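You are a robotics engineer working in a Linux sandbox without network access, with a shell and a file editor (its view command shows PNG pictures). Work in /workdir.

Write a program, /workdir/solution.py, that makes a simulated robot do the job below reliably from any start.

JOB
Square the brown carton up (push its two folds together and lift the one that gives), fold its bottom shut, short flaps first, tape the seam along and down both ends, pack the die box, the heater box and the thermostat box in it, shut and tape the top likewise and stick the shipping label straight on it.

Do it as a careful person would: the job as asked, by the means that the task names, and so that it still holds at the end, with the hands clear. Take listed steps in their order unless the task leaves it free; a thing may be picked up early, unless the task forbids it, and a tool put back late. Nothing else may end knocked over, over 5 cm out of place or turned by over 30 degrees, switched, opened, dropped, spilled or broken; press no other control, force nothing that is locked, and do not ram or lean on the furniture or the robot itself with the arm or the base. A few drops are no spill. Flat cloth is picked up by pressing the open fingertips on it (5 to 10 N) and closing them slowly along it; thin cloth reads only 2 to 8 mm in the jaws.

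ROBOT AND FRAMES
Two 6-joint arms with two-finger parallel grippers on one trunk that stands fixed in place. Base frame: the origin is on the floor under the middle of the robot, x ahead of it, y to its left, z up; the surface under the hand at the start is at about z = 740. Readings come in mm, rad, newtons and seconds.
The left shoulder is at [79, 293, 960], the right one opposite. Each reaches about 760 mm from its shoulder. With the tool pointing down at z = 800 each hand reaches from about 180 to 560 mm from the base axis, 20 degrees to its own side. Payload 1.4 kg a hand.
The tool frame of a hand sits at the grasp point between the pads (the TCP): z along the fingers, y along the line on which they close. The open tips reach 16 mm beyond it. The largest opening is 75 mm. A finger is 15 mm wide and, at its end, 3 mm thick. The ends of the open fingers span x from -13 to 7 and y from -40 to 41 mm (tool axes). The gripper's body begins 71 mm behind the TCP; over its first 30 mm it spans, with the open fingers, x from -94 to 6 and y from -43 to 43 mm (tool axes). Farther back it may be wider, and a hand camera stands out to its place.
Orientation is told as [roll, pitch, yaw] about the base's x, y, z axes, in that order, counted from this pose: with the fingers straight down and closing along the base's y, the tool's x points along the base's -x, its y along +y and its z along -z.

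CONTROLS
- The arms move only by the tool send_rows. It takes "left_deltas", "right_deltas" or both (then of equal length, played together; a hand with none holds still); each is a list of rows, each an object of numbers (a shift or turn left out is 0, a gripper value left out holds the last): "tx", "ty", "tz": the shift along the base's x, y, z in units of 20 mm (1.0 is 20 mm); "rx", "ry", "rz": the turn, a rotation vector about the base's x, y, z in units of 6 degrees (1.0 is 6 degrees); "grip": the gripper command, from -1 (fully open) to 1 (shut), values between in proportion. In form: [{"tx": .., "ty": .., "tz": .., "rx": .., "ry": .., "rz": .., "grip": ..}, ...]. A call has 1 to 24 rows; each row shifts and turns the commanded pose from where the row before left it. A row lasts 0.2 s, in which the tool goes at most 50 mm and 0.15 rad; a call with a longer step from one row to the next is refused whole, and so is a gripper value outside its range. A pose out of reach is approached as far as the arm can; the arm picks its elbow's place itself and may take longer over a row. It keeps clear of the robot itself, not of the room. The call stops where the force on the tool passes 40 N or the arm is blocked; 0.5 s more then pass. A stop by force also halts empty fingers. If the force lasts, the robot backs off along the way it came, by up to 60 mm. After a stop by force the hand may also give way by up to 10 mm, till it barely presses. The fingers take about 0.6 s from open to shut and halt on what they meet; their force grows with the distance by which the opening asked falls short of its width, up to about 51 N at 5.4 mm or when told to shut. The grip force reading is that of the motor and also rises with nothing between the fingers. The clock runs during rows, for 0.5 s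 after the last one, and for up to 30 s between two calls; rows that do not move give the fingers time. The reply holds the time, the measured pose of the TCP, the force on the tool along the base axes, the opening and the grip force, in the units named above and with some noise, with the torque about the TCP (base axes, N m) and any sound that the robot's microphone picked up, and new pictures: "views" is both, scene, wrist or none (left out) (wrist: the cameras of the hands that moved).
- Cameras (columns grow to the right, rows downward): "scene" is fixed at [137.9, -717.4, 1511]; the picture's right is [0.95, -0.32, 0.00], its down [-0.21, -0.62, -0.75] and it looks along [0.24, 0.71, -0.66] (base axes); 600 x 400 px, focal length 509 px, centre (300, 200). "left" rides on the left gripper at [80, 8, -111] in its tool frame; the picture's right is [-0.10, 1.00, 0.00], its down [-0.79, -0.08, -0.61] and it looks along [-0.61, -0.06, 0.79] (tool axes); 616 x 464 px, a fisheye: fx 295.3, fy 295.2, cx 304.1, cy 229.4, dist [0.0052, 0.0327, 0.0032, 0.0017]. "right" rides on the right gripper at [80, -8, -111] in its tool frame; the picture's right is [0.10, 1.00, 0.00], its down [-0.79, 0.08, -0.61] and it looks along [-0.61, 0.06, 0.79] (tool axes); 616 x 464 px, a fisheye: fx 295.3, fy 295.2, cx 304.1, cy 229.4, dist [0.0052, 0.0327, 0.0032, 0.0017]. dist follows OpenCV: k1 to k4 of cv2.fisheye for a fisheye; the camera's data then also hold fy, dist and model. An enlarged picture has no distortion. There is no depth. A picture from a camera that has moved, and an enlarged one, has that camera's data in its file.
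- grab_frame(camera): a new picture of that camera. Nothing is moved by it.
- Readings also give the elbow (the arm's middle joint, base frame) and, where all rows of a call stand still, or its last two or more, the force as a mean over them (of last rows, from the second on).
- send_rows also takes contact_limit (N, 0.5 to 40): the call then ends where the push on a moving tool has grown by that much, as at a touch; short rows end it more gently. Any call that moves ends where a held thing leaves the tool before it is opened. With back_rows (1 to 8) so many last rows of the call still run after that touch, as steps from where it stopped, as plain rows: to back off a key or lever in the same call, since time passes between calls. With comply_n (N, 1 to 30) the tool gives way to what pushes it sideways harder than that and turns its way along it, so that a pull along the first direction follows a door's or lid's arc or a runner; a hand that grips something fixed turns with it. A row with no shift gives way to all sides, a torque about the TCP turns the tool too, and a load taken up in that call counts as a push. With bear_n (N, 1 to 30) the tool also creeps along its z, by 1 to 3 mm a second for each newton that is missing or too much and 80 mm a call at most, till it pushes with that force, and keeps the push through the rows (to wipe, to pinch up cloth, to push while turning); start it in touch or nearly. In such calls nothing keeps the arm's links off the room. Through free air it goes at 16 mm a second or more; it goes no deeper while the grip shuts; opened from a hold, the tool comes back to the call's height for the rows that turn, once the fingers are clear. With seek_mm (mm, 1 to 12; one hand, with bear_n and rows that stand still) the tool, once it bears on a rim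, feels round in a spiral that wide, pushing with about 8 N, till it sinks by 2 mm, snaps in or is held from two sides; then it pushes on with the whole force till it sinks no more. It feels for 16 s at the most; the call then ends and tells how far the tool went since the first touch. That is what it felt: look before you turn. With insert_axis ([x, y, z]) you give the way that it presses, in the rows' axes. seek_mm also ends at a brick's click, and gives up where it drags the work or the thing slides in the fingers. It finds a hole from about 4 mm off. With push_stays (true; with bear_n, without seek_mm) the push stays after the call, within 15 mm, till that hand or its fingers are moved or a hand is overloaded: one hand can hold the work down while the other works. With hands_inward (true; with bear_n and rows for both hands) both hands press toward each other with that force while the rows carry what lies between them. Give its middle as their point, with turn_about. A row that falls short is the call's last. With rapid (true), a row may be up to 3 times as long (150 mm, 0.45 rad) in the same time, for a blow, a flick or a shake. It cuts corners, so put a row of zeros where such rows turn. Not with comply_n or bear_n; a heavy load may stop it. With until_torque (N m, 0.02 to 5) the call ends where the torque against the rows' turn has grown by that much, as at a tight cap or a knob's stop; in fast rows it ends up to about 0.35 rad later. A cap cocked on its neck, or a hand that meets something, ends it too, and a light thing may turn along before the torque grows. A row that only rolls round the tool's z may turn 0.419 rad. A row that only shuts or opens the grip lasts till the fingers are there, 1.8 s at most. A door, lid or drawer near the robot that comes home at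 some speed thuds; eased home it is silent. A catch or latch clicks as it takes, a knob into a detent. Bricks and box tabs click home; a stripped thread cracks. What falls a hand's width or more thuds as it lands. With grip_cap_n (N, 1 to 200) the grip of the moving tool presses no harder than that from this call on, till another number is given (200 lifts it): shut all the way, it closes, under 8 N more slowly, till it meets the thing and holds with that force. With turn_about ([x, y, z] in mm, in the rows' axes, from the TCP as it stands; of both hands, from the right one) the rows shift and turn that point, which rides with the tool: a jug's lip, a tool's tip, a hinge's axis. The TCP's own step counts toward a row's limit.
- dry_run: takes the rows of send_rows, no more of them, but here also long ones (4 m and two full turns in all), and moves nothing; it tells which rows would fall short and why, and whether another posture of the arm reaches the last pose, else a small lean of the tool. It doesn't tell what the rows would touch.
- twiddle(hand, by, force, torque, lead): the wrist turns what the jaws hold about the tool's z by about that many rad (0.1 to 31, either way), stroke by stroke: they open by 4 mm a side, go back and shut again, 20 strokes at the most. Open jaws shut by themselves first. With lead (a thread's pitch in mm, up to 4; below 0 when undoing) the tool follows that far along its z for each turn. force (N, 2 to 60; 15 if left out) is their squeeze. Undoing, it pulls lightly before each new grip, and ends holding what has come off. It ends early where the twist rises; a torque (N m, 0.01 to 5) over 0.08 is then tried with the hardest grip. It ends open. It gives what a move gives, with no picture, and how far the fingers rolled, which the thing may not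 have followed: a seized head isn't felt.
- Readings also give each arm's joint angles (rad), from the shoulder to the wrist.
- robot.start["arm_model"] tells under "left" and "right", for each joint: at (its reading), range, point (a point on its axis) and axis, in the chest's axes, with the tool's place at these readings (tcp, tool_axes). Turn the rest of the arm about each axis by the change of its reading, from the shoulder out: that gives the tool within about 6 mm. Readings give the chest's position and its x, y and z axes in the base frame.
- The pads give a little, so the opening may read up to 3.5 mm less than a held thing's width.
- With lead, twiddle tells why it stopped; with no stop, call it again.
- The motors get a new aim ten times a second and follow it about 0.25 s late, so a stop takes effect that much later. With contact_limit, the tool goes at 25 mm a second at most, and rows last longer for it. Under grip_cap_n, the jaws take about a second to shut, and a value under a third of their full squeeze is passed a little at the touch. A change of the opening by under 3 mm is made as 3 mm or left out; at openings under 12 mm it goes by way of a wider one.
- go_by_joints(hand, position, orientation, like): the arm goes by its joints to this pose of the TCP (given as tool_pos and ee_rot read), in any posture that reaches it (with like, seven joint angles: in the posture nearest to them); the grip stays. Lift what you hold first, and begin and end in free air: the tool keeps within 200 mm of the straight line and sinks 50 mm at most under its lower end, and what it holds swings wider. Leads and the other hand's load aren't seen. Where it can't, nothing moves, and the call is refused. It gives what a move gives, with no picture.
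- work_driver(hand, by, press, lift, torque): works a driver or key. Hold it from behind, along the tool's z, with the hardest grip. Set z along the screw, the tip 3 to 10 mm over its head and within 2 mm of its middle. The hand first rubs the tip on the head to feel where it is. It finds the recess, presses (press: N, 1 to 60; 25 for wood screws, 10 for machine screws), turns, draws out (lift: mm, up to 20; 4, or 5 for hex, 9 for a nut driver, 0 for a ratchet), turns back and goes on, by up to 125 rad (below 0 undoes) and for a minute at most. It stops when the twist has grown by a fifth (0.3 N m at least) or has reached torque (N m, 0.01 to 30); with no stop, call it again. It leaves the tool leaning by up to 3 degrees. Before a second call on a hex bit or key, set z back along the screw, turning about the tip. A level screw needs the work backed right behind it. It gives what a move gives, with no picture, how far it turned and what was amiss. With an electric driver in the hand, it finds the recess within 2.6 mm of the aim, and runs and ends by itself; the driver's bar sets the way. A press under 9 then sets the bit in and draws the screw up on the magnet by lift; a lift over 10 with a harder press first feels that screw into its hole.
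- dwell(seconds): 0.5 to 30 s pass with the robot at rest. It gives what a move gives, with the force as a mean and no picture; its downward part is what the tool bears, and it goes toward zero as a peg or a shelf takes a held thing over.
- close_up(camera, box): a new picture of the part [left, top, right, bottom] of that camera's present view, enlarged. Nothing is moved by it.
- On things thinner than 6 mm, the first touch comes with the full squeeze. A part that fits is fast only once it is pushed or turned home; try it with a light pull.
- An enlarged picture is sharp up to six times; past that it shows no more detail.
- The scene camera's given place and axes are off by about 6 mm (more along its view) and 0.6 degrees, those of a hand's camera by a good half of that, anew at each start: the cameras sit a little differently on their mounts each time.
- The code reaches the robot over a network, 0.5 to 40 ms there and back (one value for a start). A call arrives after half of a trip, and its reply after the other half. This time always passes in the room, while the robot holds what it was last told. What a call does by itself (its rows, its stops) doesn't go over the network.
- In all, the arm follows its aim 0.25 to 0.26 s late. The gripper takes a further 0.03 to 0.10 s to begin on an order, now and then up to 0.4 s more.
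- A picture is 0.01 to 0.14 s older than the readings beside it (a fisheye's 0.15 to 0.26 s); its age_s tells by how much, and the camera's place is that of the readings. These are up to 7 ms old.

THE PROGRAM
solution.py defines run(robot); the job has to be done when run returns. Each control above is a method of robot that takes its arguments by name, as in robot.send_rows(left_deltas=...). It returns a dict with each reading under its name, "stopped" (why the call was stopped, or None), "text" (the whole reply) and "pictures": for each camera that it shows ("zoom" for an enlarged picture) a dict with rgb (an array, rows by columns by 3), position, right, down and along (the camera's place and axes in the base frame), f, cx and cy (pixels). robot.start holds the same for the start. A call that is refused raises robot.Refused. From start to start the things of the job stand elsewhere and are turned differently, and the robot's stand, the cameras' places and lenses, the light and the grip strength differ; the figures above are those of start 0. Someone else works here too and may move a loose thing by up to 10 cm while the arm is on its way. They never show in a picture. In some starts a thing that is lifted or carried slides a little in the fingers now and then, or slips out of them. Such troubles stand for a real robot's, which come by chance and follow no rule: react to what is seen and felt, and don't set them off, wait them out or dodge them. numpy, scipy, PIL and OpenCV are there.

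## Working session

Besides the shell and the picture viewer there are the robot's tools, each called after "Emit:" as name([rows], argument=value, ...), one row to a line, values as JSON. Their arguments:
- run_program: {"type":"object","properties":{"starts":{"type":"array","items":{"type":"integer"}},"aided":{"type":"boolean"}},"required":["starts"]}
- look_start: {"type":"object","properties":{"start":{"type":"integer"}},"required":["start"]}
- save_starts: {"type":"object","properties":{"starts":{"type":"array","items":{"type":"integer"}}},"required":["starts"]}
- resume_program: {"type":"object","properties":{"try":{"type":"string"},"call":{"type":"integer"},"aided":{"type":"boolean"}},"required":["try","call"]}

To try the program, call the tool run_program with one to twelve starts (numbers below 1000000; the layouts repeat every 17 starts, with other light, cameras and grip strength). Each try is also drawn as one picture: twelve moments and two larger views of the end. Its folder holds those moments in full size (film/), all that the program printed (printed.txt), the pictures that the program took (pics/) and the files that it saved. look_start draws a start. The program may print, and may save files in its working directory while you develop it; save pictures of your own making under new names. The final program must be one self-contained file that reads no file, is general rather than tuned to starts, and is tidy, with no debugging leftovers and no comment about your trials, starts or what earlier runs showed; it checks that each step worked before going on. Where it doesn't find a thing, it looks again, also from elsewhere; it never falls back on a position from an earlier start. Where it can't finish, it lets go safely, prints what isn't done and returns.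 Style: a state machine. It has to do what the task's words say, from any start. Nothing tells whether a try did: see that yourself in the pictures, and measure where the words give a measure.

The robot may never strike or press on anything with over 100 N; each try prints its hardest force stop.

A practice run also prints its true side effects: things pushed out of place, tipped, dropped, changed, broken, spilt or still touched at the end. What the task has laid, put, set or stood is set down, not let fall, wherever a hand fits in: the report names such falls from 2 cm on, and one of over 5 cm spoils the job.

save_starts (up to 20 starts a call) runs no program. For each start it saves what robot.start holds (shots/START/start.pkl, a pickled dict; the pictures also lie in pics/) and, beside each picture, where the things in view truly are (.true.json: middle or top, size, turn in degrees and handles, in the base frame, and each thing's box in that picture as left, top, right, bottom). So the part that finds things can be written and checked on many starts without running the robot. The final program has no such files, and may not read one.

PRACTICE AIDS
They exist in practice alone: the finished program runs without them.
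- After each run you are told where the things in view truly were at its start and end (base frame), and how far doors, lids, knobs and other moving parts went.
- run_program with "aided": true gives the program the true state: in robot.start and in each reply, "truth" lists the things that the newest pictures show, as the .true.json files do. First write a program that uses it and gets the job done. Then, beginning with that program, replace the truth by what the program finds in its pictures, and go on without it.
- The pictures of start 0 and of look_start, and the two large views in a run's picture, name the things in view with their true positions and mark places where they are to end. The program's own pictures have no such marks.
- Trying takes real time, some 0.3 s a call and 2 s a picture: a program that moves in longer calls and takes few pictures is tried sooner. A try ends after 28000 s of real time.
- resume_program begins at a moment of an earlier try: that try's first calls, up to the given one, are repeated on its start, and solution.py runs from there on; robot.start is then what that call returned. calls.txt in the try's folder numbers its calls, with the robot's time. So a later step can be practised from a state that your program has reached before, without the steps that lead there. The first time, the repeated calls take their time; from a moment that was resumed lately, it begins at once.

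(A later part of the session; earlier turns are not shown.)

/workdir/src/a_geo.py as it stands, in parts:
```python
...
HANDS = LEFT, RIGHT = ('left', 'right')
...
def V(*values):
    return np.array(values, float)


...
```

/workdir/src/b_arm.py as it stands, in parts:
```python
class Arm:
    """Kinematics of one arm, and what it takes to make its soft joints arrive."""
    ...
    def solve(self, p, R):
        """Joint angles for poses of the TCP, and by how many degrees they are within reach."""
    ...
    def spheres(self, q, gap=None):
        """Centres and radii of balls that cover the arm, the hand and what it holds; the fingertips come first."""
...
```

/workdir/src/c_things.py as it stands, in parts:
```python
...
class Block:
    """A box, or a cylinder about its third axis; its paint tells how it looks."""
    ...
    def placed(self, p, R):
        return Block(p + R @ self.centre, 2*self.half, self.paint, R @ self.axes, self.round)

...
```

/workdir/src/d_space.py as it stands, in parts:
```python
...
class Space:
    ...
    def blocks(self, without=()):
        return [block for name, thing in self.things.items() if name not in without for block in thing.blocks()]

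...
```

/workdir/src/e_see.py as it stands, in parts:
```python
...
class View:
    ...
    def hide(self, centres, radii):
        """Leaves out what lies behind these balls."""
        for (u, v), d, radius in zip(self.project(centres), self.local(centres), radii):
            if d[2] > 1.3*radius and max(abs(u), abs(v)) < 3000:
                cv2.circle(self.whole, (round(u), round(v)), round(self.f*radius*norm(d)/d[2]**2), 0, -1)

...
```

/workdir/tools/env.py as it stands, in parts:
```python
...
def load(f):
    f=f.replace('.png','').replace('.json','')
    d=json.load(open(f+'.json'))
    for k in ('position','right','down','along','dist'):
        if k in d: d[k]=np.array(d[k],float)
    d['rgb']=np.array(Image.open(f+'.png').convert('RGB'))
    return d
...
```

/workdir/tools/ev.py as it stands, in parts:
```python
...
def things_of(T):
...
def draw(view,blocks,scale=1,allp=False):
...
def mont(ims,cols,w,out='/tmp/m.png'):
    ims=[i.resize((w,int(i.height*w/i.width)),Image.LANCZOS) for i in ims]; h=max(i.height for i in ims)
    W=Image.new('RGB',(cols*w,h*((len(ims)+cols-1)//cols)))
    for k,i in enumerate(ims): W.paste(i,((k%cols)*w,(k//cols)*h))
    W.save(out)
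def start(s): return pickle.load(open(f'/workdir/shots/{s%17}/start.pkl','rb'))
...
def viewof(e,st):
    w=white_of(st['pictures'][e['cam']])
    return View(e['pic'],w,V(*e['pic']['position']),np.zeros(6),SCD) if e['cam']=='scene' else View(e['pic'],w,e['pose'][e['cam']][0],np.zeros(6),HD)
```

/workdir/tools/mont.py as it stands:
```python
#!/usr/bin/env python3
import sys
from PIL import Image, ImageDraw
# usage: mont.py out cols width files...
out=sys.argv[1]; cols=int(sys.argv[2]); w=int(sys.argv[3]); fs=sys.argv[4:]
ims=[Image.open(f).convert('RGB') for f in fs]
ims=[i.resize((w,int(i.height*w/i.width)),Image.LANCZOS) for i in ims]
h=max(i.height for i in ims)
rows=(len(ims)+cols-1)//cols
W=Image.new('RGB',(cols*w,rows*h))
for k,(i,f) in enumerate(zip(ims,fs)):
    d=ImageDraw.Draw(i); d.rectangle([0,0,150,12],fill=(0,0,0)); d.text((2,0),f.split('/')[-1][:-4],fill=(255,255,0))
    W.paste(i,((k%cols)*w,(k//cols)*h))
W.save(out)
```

```bash
cd /workdir; cat dev/lib.py; for f in e15 e17 e18 e19; do echo "#### $f"; cat dev/$f.py; done
```

```text
def carton(b):
    c = b.T['brown carton']; C = V(*c['centre']); C[2]=740
    return C, rz(c['yaw'])@EX, rz(c['yaw'])@EY, c['yaw']
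def drag(b, C1, yaw1):
    C,u,v,yaw=carton(b)
    def pts(s,out,z,F=0):
        c=C+s*(C1-C); y=yaw+s*(yaw1-yaw); uu=rz(y)@EX; R=rz(y+90)@DOWN; vv=rz(y)@EY
        return Goal(c-(104+out[0])*uu+z[0]*EZ,rot(vv,-10)@R,1,push=F*uu), Goal(c+(244+out[1])*uu+z[1]*EZ,rot(vv,10)@R,1,push=-F*uu)
    def go(ps,**kw): b.move(left=[p[0] for p in ps],right=[p[1] for p in ps],**kw)
    go([pts(0,(10,10),(80,80)),pts(0,(10,10),(25,25))],settle=2)
    go([pts(0,(10,10),(-4,-4))],speed=60); b.show('down')
    z=V(*[b.where(h)[2]-740 for h in HANDS])
    go([pts(0,(10,10),z),pts(0,(-10,-10),z)],speed=30); b.show('touch')
    o=((C-104*u-b.where('left'))@u,(b.where('right')-C-244*u)@u); print(o)
    go([pts(0,o,z,3),pts(0,o,z,6)],speed=40); b.show('squeezed')
    go([pts(0,o,z+18,6)]+[pts(s,o,z+18,6) for s in (0.33,0.67,1)],speed=60); b.show('carried'); cstate(b,cam='scene',walls=True)
    go([pts(1,o,z+4,6),pts(1,o,z+4),pts(1,(10,10),z+6),pts(1,(12,12),(40,40))],speed=60); cstate(b,f'want {C1} {yaw1}',cam='scene',walls=True)
def square(b, top=100, h=8, F=16):
    C,u,v,yaw=carton(b)
    R0 = rz(yaw+90)@DOWN
    RL = rot(v,-28)@R0; RR = rot(v,25)@R0
    L = C - 100*u; Rr = C + 240*u
    b.move(left=Goal(L-12*u+25*EZ,RL,1), right=Goal(Rr+18*u+25*EZ,RR,1),settle=2)
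    b.move(left=Goal(L-12*u-4*EZ), right=Goal(Rr+18*u-4*EZ),speed=60); b.show('down')
    zr=b.where('right')[2]+0.32*b.now['right_contact_force'][2]
    dn=-7*EZ; Rr[2]=zr+h
    b.move(left=Goal(push=dn), right=Goal(Rr+12*u),speed=40); b.settle(['right'],0.7); b.show('near')
    L=b.where('left'); Rr=L+346*u; Rr[2]=zr+h
    b.move(right=Goal(Rr-18*u),speed=25); b.show('touch')
    P0=b.where('right'); print('span',(P0-b.where('left'))@u)
    if (P0-b.where('left'))@u<336: raise Trouble('over')
    b.move(left=[Goal(push=(F-4)*u*k/4+dn) for k in (1,2,3,4)], right=[Goal(P0,push=-F*u*k/4) for k in (1.5,2,3,4)],speed=50); b.show('push')
    H = P0-140*(cosd(2)*u+sind(2)*EZ)
    for a,F in ((8,16),(15,16),(25,12),(40,4),(55,2),(70,2),(85,2),(top,2)):
        P = H+140*(cosd(a)*u+sind(a)*EZ); d=unit(P-L)
        b.move(left=Goal(R=rot(v,-max(28,a-60))@R0,push=max(0,F-4)*d+dn), right=Goal(P,rot(v,25+min(a,40)*0.3)@R0,push=-F*d),speed=60)
        if a in (8,15,25,55,85,top): b.show(f'a{a} chord {norm(b.where("right")-b.where("left")):.1f}'); cstate(b,cam='scene',walls=True)
        if a==25 and b.T['left wall']['now']<10: raise Trouble('flat')
    return C,u,v,H,L
def chuck(a,x0,be=-30):
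    return frame(cosd(be)*a-sind(be)*x0,x=cosd(be)*x0+sind(be)*a)
HEEL=(-7,0,16)
TCP=(0,0,0)
def standing(b):
    F,K,L,R=[V(*b.T[n]['centre']) for n in ('brown carton','back wall','left wall','right wall')]
    O=(L+R)/2; u=unit((R-L)*V(1,1,0)); v=np.cross(EZ,u)
    return O,u,v
def tilted(u,v,lat,pitch):
    # fingers closing along u; lat>0: pointing toward +u; pitch>0: pointing toward +v
    z=unit(-EZ+math.tan(math.radians(lat))*u+math.tan(math.radians(pitch))*v)
    return frame(z,y=-u)
def boxpose(b):
    O,_,_=standing(b); u=rz(b.T['brown carton']['yaw'])@EX
    return O,u,np.cross(EZ,u)
def poke(b,h,P,n,lat,pitch=15):
    # fingers closing along n, pointing toward n by lat, and away from the shoulder by pitch
    r=unit((P-b.arm[h].base)*V(1,1,0)); w=np.cross(EZ,n); w=w if w@r>0 else -w
    z=unit(-EZ+math.tan(math.radians(lat))*n+math.tan(math.radians(pitch))*w)
    return frame(z,y=np.cross(EZ,w))
def swing(b,O1,yaw1,dz=20,F=6):
    b.pic('scene'); O,u,v=boxpose(b); yaw=heading(u); O1=V(O1[0],O1[1],O[2])
    def pts(s,out,z,F=0):
        c=O+s*(O1-O)+z*EZ; uu=rz(yaw+s*(yaw1-yaw))@EX; vv=np.cross(EZ,uu)
        return Goal(c-(106+out)*uu,tilted(uu,vv,30,10),1,push=F*uu), Goal(c+(106+out)*uu,tilted(uu,vv,-28,22),1,push=-F*uu)
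    def go(ps,**kw): b.move(left=[p[0] for p in ps],right=[p[1] for p in ps],**kw)
    go([pts(0,25,110),pts(0,20,dz)],settle=2)
    go([pts(0,0,dz,2),pts(0,0,dz,F)],speed=40); b.show('squeezed')
    go([pts(0,0,dz+12,F)]+[pts(s,0,dz+12,F) for s in (0.33,0.67,1)],speed=60,turn=25); b.show('carried'); cstate(b,cam='scene',walls=True)
    go([pts(1,0,dz-1,F),pts(1,0,dz-1),pts(1,20,dz),pts(1,25,110)],speed=80); cstate(b,f'want {O1} {yaw1}',cam='scene',walls=True)
LO=np.array([-2.583,-1.536,0.035,-1.536,0.035,-2.059]); HI=np.array([3.019,2.059,3.054,1.536,3.107,2.059])
def aik(h,p,R):
    s=1 if h=='left' else -1
    x,z=R[:,0],R[:,2]
    W=p-166.35*z-44*x
    base=V(60,300*s,960)
    az=math.atan2(W[1]-base[1],W[0]-base[0]); r=V(math.cos(az),math.sin(az),0); l=V(-r[1],r[0],0)
    q5=math.acos(np.clip(-s*(z@l),-1,1)); P=math.atan2(z@r,z[2])
    if P<-1.0: P+=2*math.pi
    d=math.sin(P)*r+math.cos(P)*EZ; k=math.cos(P)*r-math.sin(P)*EZ
    w4=W-74*d; a=(w4-base)@r-20; b=w4[2]-base[2]
    L1,L2,off=264.0,math.hypot(60,245),math.atan2(60,245)
    c=(a*a+b*b-L1*L1-L2*L2)/(2*L1*L2)
    e=math.acos(np.clip(c,-1,1))
    q2=math.atan2(a,b)-math.atan2(L2*math.sin(e),L1+L2*math.cos(e)); q3=e+off
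    q6=-s*math.atan2(np.cross(k,x)@z,k@x)
    q=V(-s*az,q2,q3,P-q2-q3,q5,q6)
    m=np.degrees(np.minimum(q-LO,HI-q)); 
    m[2]=min(m[2],math.degrees(e)-15) if c<1 else -(math.hypot(a,b)-L1-L2)-15
    return q,m.min()
def poke(b,h,Ps,n,lat,want=15):
    r=unit((Ps[0]-b.arm[h].base)*V(1,1,0)); w=np.cross(EZ,n); w=w if w@r>0 else -w
    best=None
    for pitch in range(5,50,5):
        R=frame(unit(-EZ+math.tan(math.radians(lat))*n+math.tan(math.radians(pitch))*w),y=np.cross(EZ,w))
        m=min(aik(h,P-TIP*R[:,2],R)[1] for P in Ps)
        if best is None or m>best[0]: best=(m,R,pitch)
        if m>=want and pitch>=15: break
    print('poke',h,best[2],round(best[0]))
    return best[1]
def gunR(n,t,phi):
    u=cosd(phi)*n+sind(phi)*t; v=sind(phi)*n-cosd(phi)*t
    return np.column_stack([u,v,np.cross(u,v)])
GP=V(-62,-19,-4); GAM=33
RG=rot(EY,-GAM)@rz(180)@DOWN
ROLLER=RG.T@(V(141,-50,0)-GP)
def gstate(b):
    g=b.T.get('red tape gun'); print('   gun',g and {k:v for k,v in g.items() if k not in('name','box')}, [x['name'] for x in b.newest if 'tape' in x['name']])
def look(b,p,w=90):
    if not hasattr(b,'sc'): b.sc=b.pic('scene')
    uv=project(b.sc,p); b.zoom('scene',[uv[0]-w,uv[1]-w*2/3,uv[0]+w,uv[1]+w*2/3])
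def learn(b,h,gain=0.8,rigid=None,point=(0,0,TIP)):
    arm=b.arm[h]; q=arm.q; err=q-b.joints(h)
    if rigid is not None:
        p,R,pts,ax=arm.fk(q); J=arm.levers(p+R@V(*point),pts,ax).T
        w=(J.T@rigid)/arm.STIFFNESS
        err=err-w*(rigid@J@err)/(rigid@J@w)
    arm.bias=getattr(arm,'bias',np.zeros(6))+gain*err
def troller(b):
    g=b.T['red tape gun']; c=V(*g['centre']); d=unit(V(*g['handles'][0])-c)
    tl=g['tilt']; w=None
    w0=rz(g['yaw']-90)@EX; w=unit(sind(tl)*w0+cosd(tl)*EZ); w=unit(w-d*(w@d))
    u=rot(w,-11.5)@(-d); v=np.cross(w,u)
    return c+141*u-50*v
def tipR(n,side,lat,pitch,twist):
    w=side*np.cross(EZ,n)
    z=unit(-EZ+math.tan(math.radians(lat))*n+math.tan(math.radians(pitch))*w)
    return frame(z,y=np.cross(EZ,w))@rz(twist)
def lean(h,spots,side,lats=(30,38,46)):
    best=None
    for lat in lats:
        for pitch in range(-10,55,10):
            for twist in (0,-25,25):
                m=min(aik(h,P-TIP*tipR(n,side,lat,pitch,twist)[:,2],tipR(n,side,lat,pitch,twist))[1] for P,n in spots)
                sc=min(m,28)-0.1*(lat-30)-0.05*abs(pitch-10)-0.08*abs(twist)
                if best is None or sc>best[0]: best=(sc,m,(side,lat,pitch,twist))
    print('lean',h,round(best[1]),best[2])
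    return best[2]
class Clamp:
    def __init__(s,b,half,path):
        s.b=b; s.half=half
        s.L=lean('left',[(M-half*rz(a)@EX,rz(a)@EX) for M,a in path],1)
        s.R=lean('right',[(M+half*rz(a)@EX,-rz(a)@EX) for M,a in path],-1)
    def goals(s,M,a,out=0,F=None,spin=0):
        n=rz(a)@EX; Q=rot(n,spin)
        return (Goal(M-(s.half+out)*n,Q@tipR(n,*s.L),1,push=None if F is None else F*n),
                Goal(M+(s.half+out)*n,Q@tipR(-n,*s.R),1,push=None if F is None else -F*n))
    def go(s,steps,**kw):
        ps=[s.goals(*x) for x in steps]
        ok=s.b.move(left=[p[0] for p in ps],right=[p[1] for p in ps],**kw)
        if not ok: raise Trouble('stop')
def turn(b,O,a0,O1,a1,half,F=6,dz=20,lift=6):
    path=[(O+s*(O1-O)+dz*EZ,a0+s*(a1-a0)) for s in np.linspace(0,1,7)]
    c=Clamp(b,half,path+[(M+70*EZ,a) for M,a in (path[0],path[-1])])
    M=path[0][0]; c.go([(M+70*EZ,a0,25),(M,a0,18)],settle=3)
    c.go([(M,a0,0,2),(M,a0,0,F)],speed=40); b.show('squeezed')
    c.go([(M+lift*EZ,a,0,F) for M,a in path],speed=70,turn=30); b.show('carried')
    M=path[-1][0]; c.go([(M,a1,0,F),(M,a1,0,0),(M,a1,20),(M+70*EZ,a1,25)],speed=80); cstate(b,f'want {O1} {a1}',cam='scene',walls=True)
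#### e15
def stood(b,S): pass
def shorts(b,S):
    for me,other,s in (('left','right',1),('right','left',-1)):
        b.pic('scene')
        O,u,v=standing(b); print(O,u)
        H=O+47*EZ-s*101*u; n=s*u
        def g(d,z,a=None,F=0):
            return Goal(H+d*n+z*EZ,tilted(u,v,s*22,15),1,push=None if a is None else F*(cosd(a)*n-sind(a)*EZ))
        def back(d,z,F=0): return Goal(O+47*EZ+(104+d)*n+z*EZ,tilted(u,v,-s*25,15),1,push=-F*n)
        b.move(**{me:[g(-25,110),g(-22,60)],other:[back(25,110),back(25,-14),back(4,-14)]},settle=3); b.show('ready'); cstate(b,cam='scene')
        for d,z,a,F in ((-2,60,0,2),(20,57,20,4),(41,44,45,4),(52,22,70,4),(53,2,90,4),(51,-15,90,4),(50,-30,90,4),(48,-45,90,4)):
            b.move(**{me:g(d,z,a,F),other:back(4,-14,F*cosd(a)*0.7)},speed=60); b.show(f'd{d} z{z}'); cstate(b,cam='scene')
        b.move(**{me:[g(48,20),g(30,110)],other:[back(25,-14),back(25,110)]},speed=120); cstate(b,'free',cam='scene')
def run(robot): stages(robot,stood,shorts)
#### e17
def shorts(b,S): pass
def creep(b,S):
    def flap(tag,path,secs):
        b.pic('scene')
        O,u,v=standing(b); u=rz(b.T['brown carton']['yaw'])@EX; v=np.cross(EZ,u)
        def g(s,d,z,F=0): return Goal(O+47*EZ-s*101*u+d*s*u+z*EZ,tilted(u,v,s*15,10),1,push=-F*EZ)
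        def both(*ks,**kw): b.move(left=[g(1,*k) for k in ks],right=[g(-1,*k) for k in ks],**kw)
        both((45,70),(48,40),settle=3)
        both(*path,speed=70); b.show(tag); cstate(b,'down',cam='scene')
        if secs: b.call('dwell',seconds=secs); cstate(b,'held',cam='scene')
        both((52,-10,3),(52,20,1),(45,70),speed=70); cstate(b,'free',cam='scene')
    P=[(52,10,4),(51,-15,4),(49,-30,4),(46,-47,4)]
    flap('a',P,0)
    flap('b',P,0)
    flap('c',P,25)
    b.call('dwell',seconds=20); cstate(b,'later',cam='scene')
    flap('d',P+[(36,-54,4),(28,-58,4)],0)
def run(robot): stages(robot,shorts,creep)
#### e18
def creep(b,S): pass
def swung(b,S): swing(b,(400,-110),-35)
def longs(b,S):
    for me,other,s in (('right','left',1),('left','right',-1)):
        b.pic('scene')
        O,u,v=boxpose(b); print(O,u); n=s*v
        H=O+51*EZ-72*n
        Rm=poke(b,me,[H-30*n+100*EZ,H+53*n,H+20*n+100*EZ],n,22); Ro=poke(b,other,[O+100*n+150*EZ,O+76*n+37*EZ],-n,25)
        def g(d,z,a=None,F=0):
            return Goal(H+d*n+z*EZ,Rm,1,push=None if a is None else F*(cosd(a)*n-sind(a)*EZ))
        def back(d,z,F=0): return Goal(O+47*EZ+(76+d)*n+z*EZ,Ro,1,push=-F*n)
        b.move(**{me:[g(-30,110),g(-25,60)],other:[back(30,110),back(25,-10),back(3,-10)]},settle=3); b.show('ready'); cstate(b,cam='scene')
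        for d,z,a,F in ((-4,60,0,2),(8,60,15,5),(20,57,25,6),(41,44,45,6),(52,22,70,6),(53,4,90,6),(53,2,90,9)):
            b.move(**{me:g(d,z,a,F),other:back(3,-10,F*cosd(a)*0.7)},speed=60); b.show(f'd{d} z{z}'); cstate(b,cam='scene')
        b.move(**{me:[g(50,22,70,2),g(35,50),g(20,110)],other:[back(25,-10),back(30,110)]},speed=80); cstate(b,'free',cam='scene')
def run(robot): stages(robot,creep,swung,longs)
#### e19
def longs(b,S): pass
def gunup(b,S):
    b.pic('scene'); g=b.T['red tape gun']; gstate(b); c=V(*g['centre']); G=rz(g['yaw']); S['gun0']=(c,g['yaw'])
    P=c+G@GP
    b.move(left=Goal(V(330,100,1000),rot(EY,-30)@DOWN),right=[Goal(V(360,-330,1000),rot(EY,-20)@DOWN,-0.4),Goal(P+90*EZ,G@DOWN,-0.4,point=TCP)],settle=3)
    b.move(right=Goal(P,point=TCP),speed=100,settle=2)
    b.move(right=Goal(grip=1),hold=4); b.show('grip',['right'])
    G2=rz(58); P2=c+G2@GP
    b.arm['right'].load=(4.5,DOWN.T@(V(30,0,0)-GP))
    b.move(right=[Goal(P+20*EZ,point=TCP),Goal(P2+20*EZ,G2@DOWN,point=TCP),Goal(P2,point=TCP)],speed=80,turn=25); b.show('turned',['right'])
    b.arm['right'].load=None
    b.move(right=Goal(grip=-0.4,point=TCP),hold=3)
    b.move(right=[Goal(P2+90*EZ,point=TCP),Goal(R=rz(-32)@DOWN,point=TCP),Goal(R=rz(-122)@DOWN,point=TCP)],turn=60)
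    b.pic('scene'); g=b.T['red tape gun']; gstate(b); c=V(*g['centre']); G=rz(g['yaw']); P=c+G@GP; R=G@RG
    b.move(right=Goal(P-60*R[:,2],R,point=TCP),settle=3)
    b.move(right=Goal(P,point=TCP),speed=80,settle=2)
    b.move(right=Goal(grip=1),hold=4); b.show('grip',['right']); b.pic('right')
    b.arm['right'].load=(4.5,RG.T@(V(30,0,0)-GP))
    b.move(right=Goal(P+200*EZ,point=TCP),speed=120); b.show('lift',['right']); b.pic('scene'); gstate(b)
def held(b,S):
    O,u,v=boxpose(b); T=O+53*EZ; t=-u
    R=frame(u-EZ,y=v)
    p=T-150*t+40*EZ; Rr=gunR(-EZ,t,-45)@RG
    q,m=aik('right',p-Rr@ROLLER,Rr); print('margin',m,np.degrees(q),np.degrees(b.arm['right'].q))
    b.move(right=Goal(q=q,point=ROLLER),turn=25,speed=150); b.pic('scene'); gstate(b); print(b.where('right',ROLLER),p)
    b.move(left=Goal(T+72*t+75*EZ,R,-0.75),settle=2); b.show('over')
    b.move(left=[Goal(T+72*t+40*EZ,push=-3*EZ),Goal(T+72*t+20*EZ,push=-12*EZ),Goal(T+72*t+3*EZ,push=-18*EZ)],speed=50); b.show('pressed'); cstate(b,cam='scene')
def taped(b,S):
    O,u,v=boxpose(b); T=O+53*EZ; t=-u; S['T']=T; S['t']=t
    def go(a,z,push=None,phi=-45,**kw):
        b.move(right=Goal(T+a*t+z*EZ,gunR(-EZ,t,phi)@RG,push=push,point=ROLLER),**kw)
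        d=b.where('right',ROLLER)-T
        print(f'[{b.n}] want',a,z,'roller',V(d@t,d@v,d[2]),'F',b.now['right_contact_force'],'T',b.now['right_ft_torque'])
    go(-145,-55,settle=2); look(b,T-100*t-20*EZ); gstate(b)
    go(-116,-55,4*t,speed=30,hold=3); look(b,T-100*t-20*EZ); gstate(b); cstate(b)
    go(-116,-25,4*t,speed=30); look(b,T-100*t-20*EZ); gstate(b)
    go(-116,0,4*t,speed=30)
    go(-113,9,3*t-3*EZ,speed=30)
    go(-104,12,-5*EZ,speed=30); look(b,T-100*t-20*EZ)
    go(-50,12,-6*EZ,speed=30); look(b,T-60*t-20*EZ); gstate(b); cstate(b,cam='scene'); b.pic('left'); b.pic('right')
def run(robot): stages(robot,longs,gunup,held,taped)
```

```bash
cd /workdir; cat > /tmp/a.py <<'E'
exec(open('/workdir/tools/ev.py').read())
d=pickle.load(open('runs/059_start9/log.pkl','rb'))
print([ (e['tag'],e['cam']) for e in d['log']])
for k,t in d['T'].items(): print(k,{a:b for a,b in t.items() if a not in ('name','box')})
E
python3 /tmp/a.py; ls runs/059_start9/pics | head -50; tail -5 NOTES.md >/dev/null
```

```text
[('park', 'scene'), ('carton', 'scene'), ('boxes', 'scene'), ('park', 'left'), ('park', 'right'), ('left0', 'left'), ('left0', 'scene'), ('left1', 'left'), ('left1', 'scene'), ('left2', 'left'), ('left2', 'scene'), ('left3', 'left'), ('left3', 'scene'), ('left4', 'left'), ('left4', 'scene'), ('left5', 'left'), ('left5', 'scene'), ('left6', 'left'), ('left6', 'scene'), ('left7', 'left'), ('left7', 'scene'), ('right0', 'right'), ('right0', 'scene'), ('right1', 'right'), ('right1', 'scene'), ('right2', 'right'), ('right2', 'scene'), ('right3', 'right'), ('right3', 'scene'), ('right4', 'right'), ('right4', 'scene'), ('right5', 'right'), ('right5', 'scene'), ('right6', 'right'), ('right6', 'scene'), ('right7', 'right'), ('right7', 'scene'), ('right8', 'right'), ('right8',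 'scene')]
brown carton {'centre': [420.0, -150.0, 742.0], 'size': [200.0, 101.0, 4.0], 'yaw': -98.0, 'tilt': 0, 'foot_top_z': [740.0, 743.0]}
die box {'centre': [254.0, 74.0, 760.0], 'size': [110.0, 52.0, 40.0], 'yaw': -20.0, 'tilt': 0, 'foot_top_z': [740.0, 780.0]}
inside {'top': [376.0, -144.0, 813.0], 'size': [188.0, 128.0], 'yaw': -98.0}
heater box {'centre': [304.0, 228.0, 758.0], 'size': [115.0, 46.0, 36.0], 'yaw': -44.0, 'tilt': 0, 'foot_top_z': [740.0, 776.0]}
thermostat box {'centre': [379.0, 88.0, 759.0], 'size': [62.0, 46.0, 38.0], 'yaw': 90.0, 'tilt': 0, 'foot_top_z': [740.0, 778.0]}
shipping label {'centre': [468.0, 97.0, 815.0], 'size': [76.0, 114.0, 0.0], 'yaw': -101.0, 'tilt': 0, 'foot_top_z': [814.0, 816.0]}
back bottom flap {'centre': [315.0, -277.0, 751.0], 'handles': [[283.0, -305.0, 751.0]], 'moves': 'turns', 'axis': [-0.14, -0.99, 0.0], 'pivot': [350.0, -282.0, 751.0], 'now': 0.0, 'shut_open': [90.0, 0.0]}
front bottom flap {'centre': [335.0, -138.0, 742.0], 'handles': [[312.0, -102.0, 742.0]], 'moves': 'turns', 'axis': [0.14, 0.99, 0.0], 'pivot': [370.0, -143.0, 742.0], 'now': 0.0, 'shut_open': [90.0, 0.0]}
back wall {'centre': [400.0, -289.0, 751.0], 'moves': 'turns', 'axis': [-0.99, 0.14, 0.0], 'pivot': [386.0, -388.0, 749.0], 'now': 178.0, 'shut_open': [90.0, 0.0]}
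left bottom flap {'centre': [343.0, -109.0, 748.0], 'handles': [[313.0, -127.0, 749.0]], 'moves': 'turns', 'axis': [-0.14, -0.99, 0.03], 'pivot': [378.0, -114.0, 748.0], 'now': 0.0, 'shut_open': [90.0, 0.0]}
left wall {'centre': [424.0, -120.0, 748.0], 'moves': 'turns', 'axis': [-0.99, 0.14, 0.0], 'pivot': [414.0, -190.0, 749.0], 'now': 2.0, 'shut_open': [90.0, 0.0]}
label feeder {'centre': [494.0, 92.0, 777.0], 'size': [120.0, 118.0, 75.0], 'yaw': -101.0, 'tilt': 0, 'foot_top_z': [740.0, 815.0]}
back top flap {'centre': [486.0, -301.0, 751.0], 'handles': [[513.0, -305.0, 751.0]], 'moves': 'turns', 'axis': [0.14, 0.99, 0.0], 'pivot': [450.0, -296.0, 751.0], 'now': 0.0, 'shut_open': [90.0, 0.0]}
front top flap {'centre': [506.0, -162.0, 742.0], 'handles': [[533.0, -166.0, 742.0]], 'moves': 'turns', 'axis': [-0.14, -0.99, 0.0], 'pivot': [470.0, -157.0, 742.0], 'now': 0.0, 'shut_open': [90.0, 0.0]}
left top flap {'centre': [506.0, -132.0, 748.0], 'handles': [[533.0, -136.0, 748.0]], 'moves': 'turns', 'axis': [0.14, 0.99, -0.03], 'pivot': [471.0, -127.0, 748.0], 'now': 0.0, 'shut_open': [90.0, 0.0]}
leaflet {'centre': [692.0, -260.0, 873.0], 'size': [420.0, 193.0, 265.0], 'yaw': -84.0, 'tilt': 0, 'foot_top_z': [740.0, 1005.0]}
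red tape gun {'centre': [391.0, -539.0, 769.0], 'size': [307.0, 125.0, 58.0], 'yaw': 30.0, 'tilt': 0, 'foot_top_z': [740.0, 798.0], 'handles': [[319.0, -601.0, 769.0]]}
right wall {'centre': [396.0, -319.0, 744.0], 'moves': 'turns', 'axis': [-0.99, 0.14, 0.0], 'pivot': [406.0, -249.0, 743.0], 'now': 2.0, 'shut_open': [90.0, 0.0]}
right top flap {'centre': [478.0, -330.0, 744.0], 'handles': [[505.0, -334.0, 744.0]], 'moves': 'turns', 'axis': [-0.14, -0.99, 0.03], 'pivot': [442.0, -325.0, 744.0], 'now': -0.0, 'shut_open': [90.0, 0.0]}
right bottom flap {'centre': [314.0, -307.0, 744.0], 'handles': [[291.0, -281.0, 743.0]], 'moves': 'turns', 'axis': [0.14, 0.99, -0.03], 'pivot': [350.0, -312.0, 744.0], 'now': -0.0, 'shut_open': [90.0, 0.0]}
000_left.json
000_left.png
000_right.json
000_right.png
000_scene.json
000_scene.png
002_scene.json
002_scene.png
003_zoom.json
003_zoom.png
004_zoom.json
004_zoom.png
005_left.json
005_left.png
006_right.json
006_right.png
009_left.json
009_left.png
010_zoom.json
010_zoom.png
014_left.json
014_left.png
015_zoom.json
015_zoom.png
018_left.json
018_left.png
019_zoom.json
019_zoom.png
023_left.json
023_left.png
024_zoom.json
024_zoom.png
027_left.json
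027_left.png
028_zoom.json
028_zoom.png
032_left.json
032_left.png
033_zoom.json
033_zoom.png
036_left.json
036_left.png
037_zoom.json
037_zoom.png
041_left.json
041_left.png
042_zoom.json
042_zoom.png
047_right.json
047_right.png
```

```bash
cd /workdir; P=runs/059_start9/pics; python3 tools/mont.py /tmp/m.png 2 800 $P/002_scene.png $P/004_zoom.png $P/036_left.png $P/018_left.png
```

```text
(no output)
```

View /tmp/m.png

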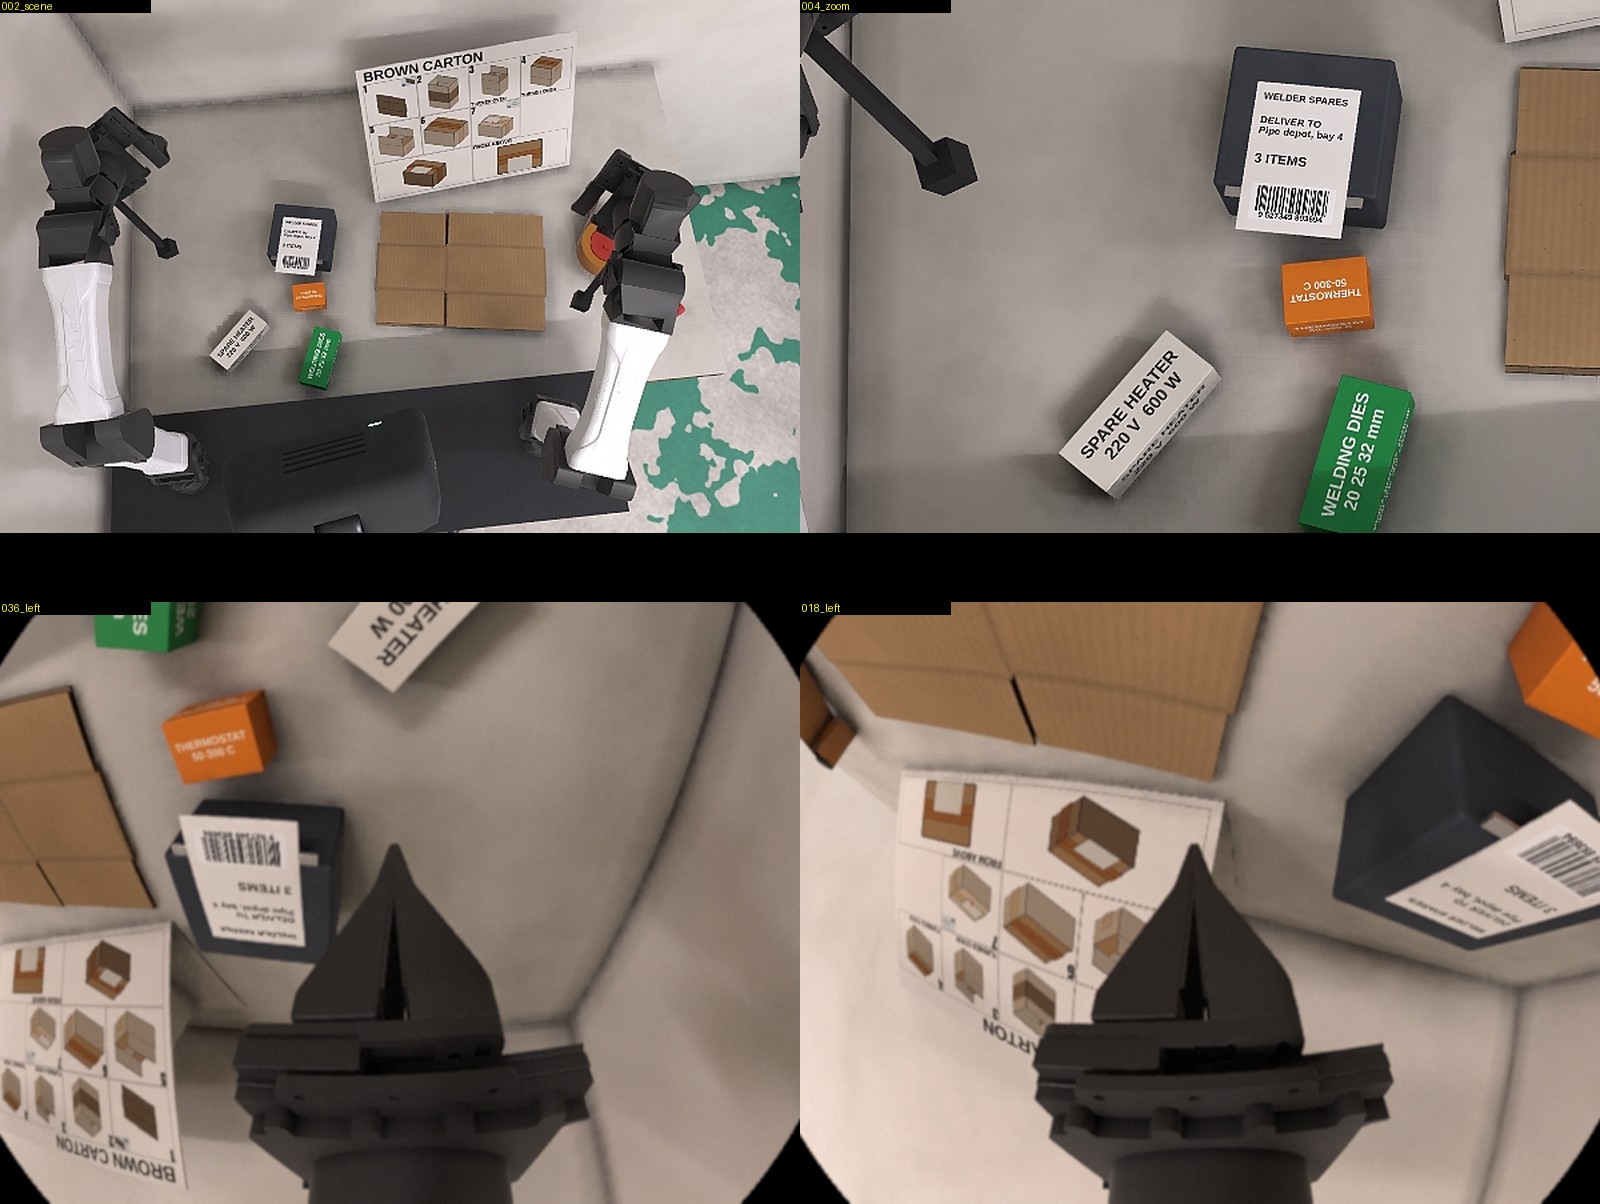

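```bash
cd /workdir; cat > /tmp/a.py <<'E'
exec(open('/workdir/tools/ev.py').read())
ims=[]
for s in (9,2,0,11,12,15):
    d=pickle.load(open(f'runs/059_start{s}/log.pkl','rb')); st=start(s); th=things_of(d['T'])
    arms={h:Arm(h,st) for h in HANDS}
    base=[b for n,t in th.items() if n in('carton','die box','heater box','thermostat box') for b in t.blocks()]
    for e in d['log']:
        if e['tag'] in ('boxes','left7','left6') and (e['cam']=='left' or e['tag']=='boxes'):
            v=viewof(e,st)
            if e['cam']=='scene':
                for h in HANDS: v.hide(*arms[h].spheres(arms[h].solve(*e['pose'][h])[0],e['gap'][h]))
            f=th['feeder']
            lab=[b for b in f.blocks()[1:]]
            x,m,sg=fit([v],lambda x:base+[Block(lab[0].centre,2*lab[0].half,'white',lab[0].axes)],V(0),V(0))
            v.doubt=v.doubt*0.2
            def shape(x): return base+[b.placed(f.place,f.axes) for b in [Block((0,x[0],x[3]/2),(x[1],x[2],x[3]),'dark'),Block((0,0,75),(76,114,.2),'white')]]
            x,m2,sg=fit([v],shape,V(26,120,118,74),V(10,10,10,4),reach=(12,8,5,3,3))
            print(s,e['tag'],x,round(m,2),round(m2,2),v.error[:3],np.degrees(v.error[3:]))
            if s in(9,2): ims.append(draw(v,shape(x)))
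mont(ims,3,600)
E
python3 /tmp/a.py
```

```text
9 boxes [ 30.1 119.5 108.9  73.1] 1.01 1.0 [0.7 0.1 8. ] [-0.   0.5 -0.2]
9 left6 [ 30.3 115.8 108.3  71.8] 0.92 0.86 [2.3 2.9 0.5] [-0.5  2.9  2.2]
9 left7 [ 24.2 114.4 116.9  71.9] 0.78 0.71 [ 5.9  3.  -7.3] [-1.4  2.7  0.9]
2 boxes [ 31.8 125.1 115.1  72.5] 0.92 0.9 [-7.7  1.3  3.7] [-0.3  0.5 -0.4]
2 left6 [ 29.5 117.8 108.9  72.1] 0.97 0.96 [-6.5  4.7  5.6] [ 2.7  1.5 -2.7]
2 left7 [ 24.2 116.  117.1  72.9] 0.97 0.96 [-7.2  7.4 -5. ] [ 3.4  1.5 -1.2]
0 boxes [ 29.9 119.7 109.5  72.9] 0.98 0.98 [-0.5 -5.8 15. ] [-0.2  0.1  0.1]
0 left6 [ 30.2 118.1 110.9  72.9] 0.95 0.88 [ 2.4 -0.2  3.6] [-0.2 -2.9 -0.6]
0 left7 [ 30.5 116.2 108.1  72.7] 0.99 0.89 [1.9 0.8 8.8] [-0.3 -2.5 -0.6]
11 boxes [ 29.7 118.8 108.2  74.2] 1.0 0.99 [  5.3   1.1 -15.7] [0.1 1.  0.2]
11 left6 [ 31.8 118.7 110.5  71.9] 0.95 0.9 [-5.1  0.2  5.4] [-0.   1.5  0.8]
11 left7 [ 31.5 118.5 108.9  71.6] 0.94 0.95 [-6.7  3.7 -1.8] [-0.5  2.   0.6]
12 boxes [ 29.6 119.6 108.8  72.6] 0.94 0.95 [8.7 0.8 2.9] [ 0.3 -0.1  0.3]
12 left6 [ 31.2 118.8 109.3  71.8] 1.0 0.96 [ 3.2 -2.6 -1.7] [-1.5 -3.4 -2. ]
12 left7 [ 31.2 117.7 108.6  71.9] 0.93 0.96 [ 4.1 -0.8  9. ] [-0.3 -2.5 -1.7]
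15 boxes [ 30.3 119.2 108.1  72.9] 0.96 0.95 [ 2.7  8.4 -8. ] [ 0.2  0.1 -0.2]
15 left6 [ 32.5 120.3 112.   71.2] 0.96 0.91 [-1.2 -0.4  2.2] [ 1.8 -3.  -2.7]
15 left7 [ 31.8 117.9 109.3  72.1] 0.97 0.94 [-0.8  1.4  5.9] [ 2.4 -2.5 -0.5]
```

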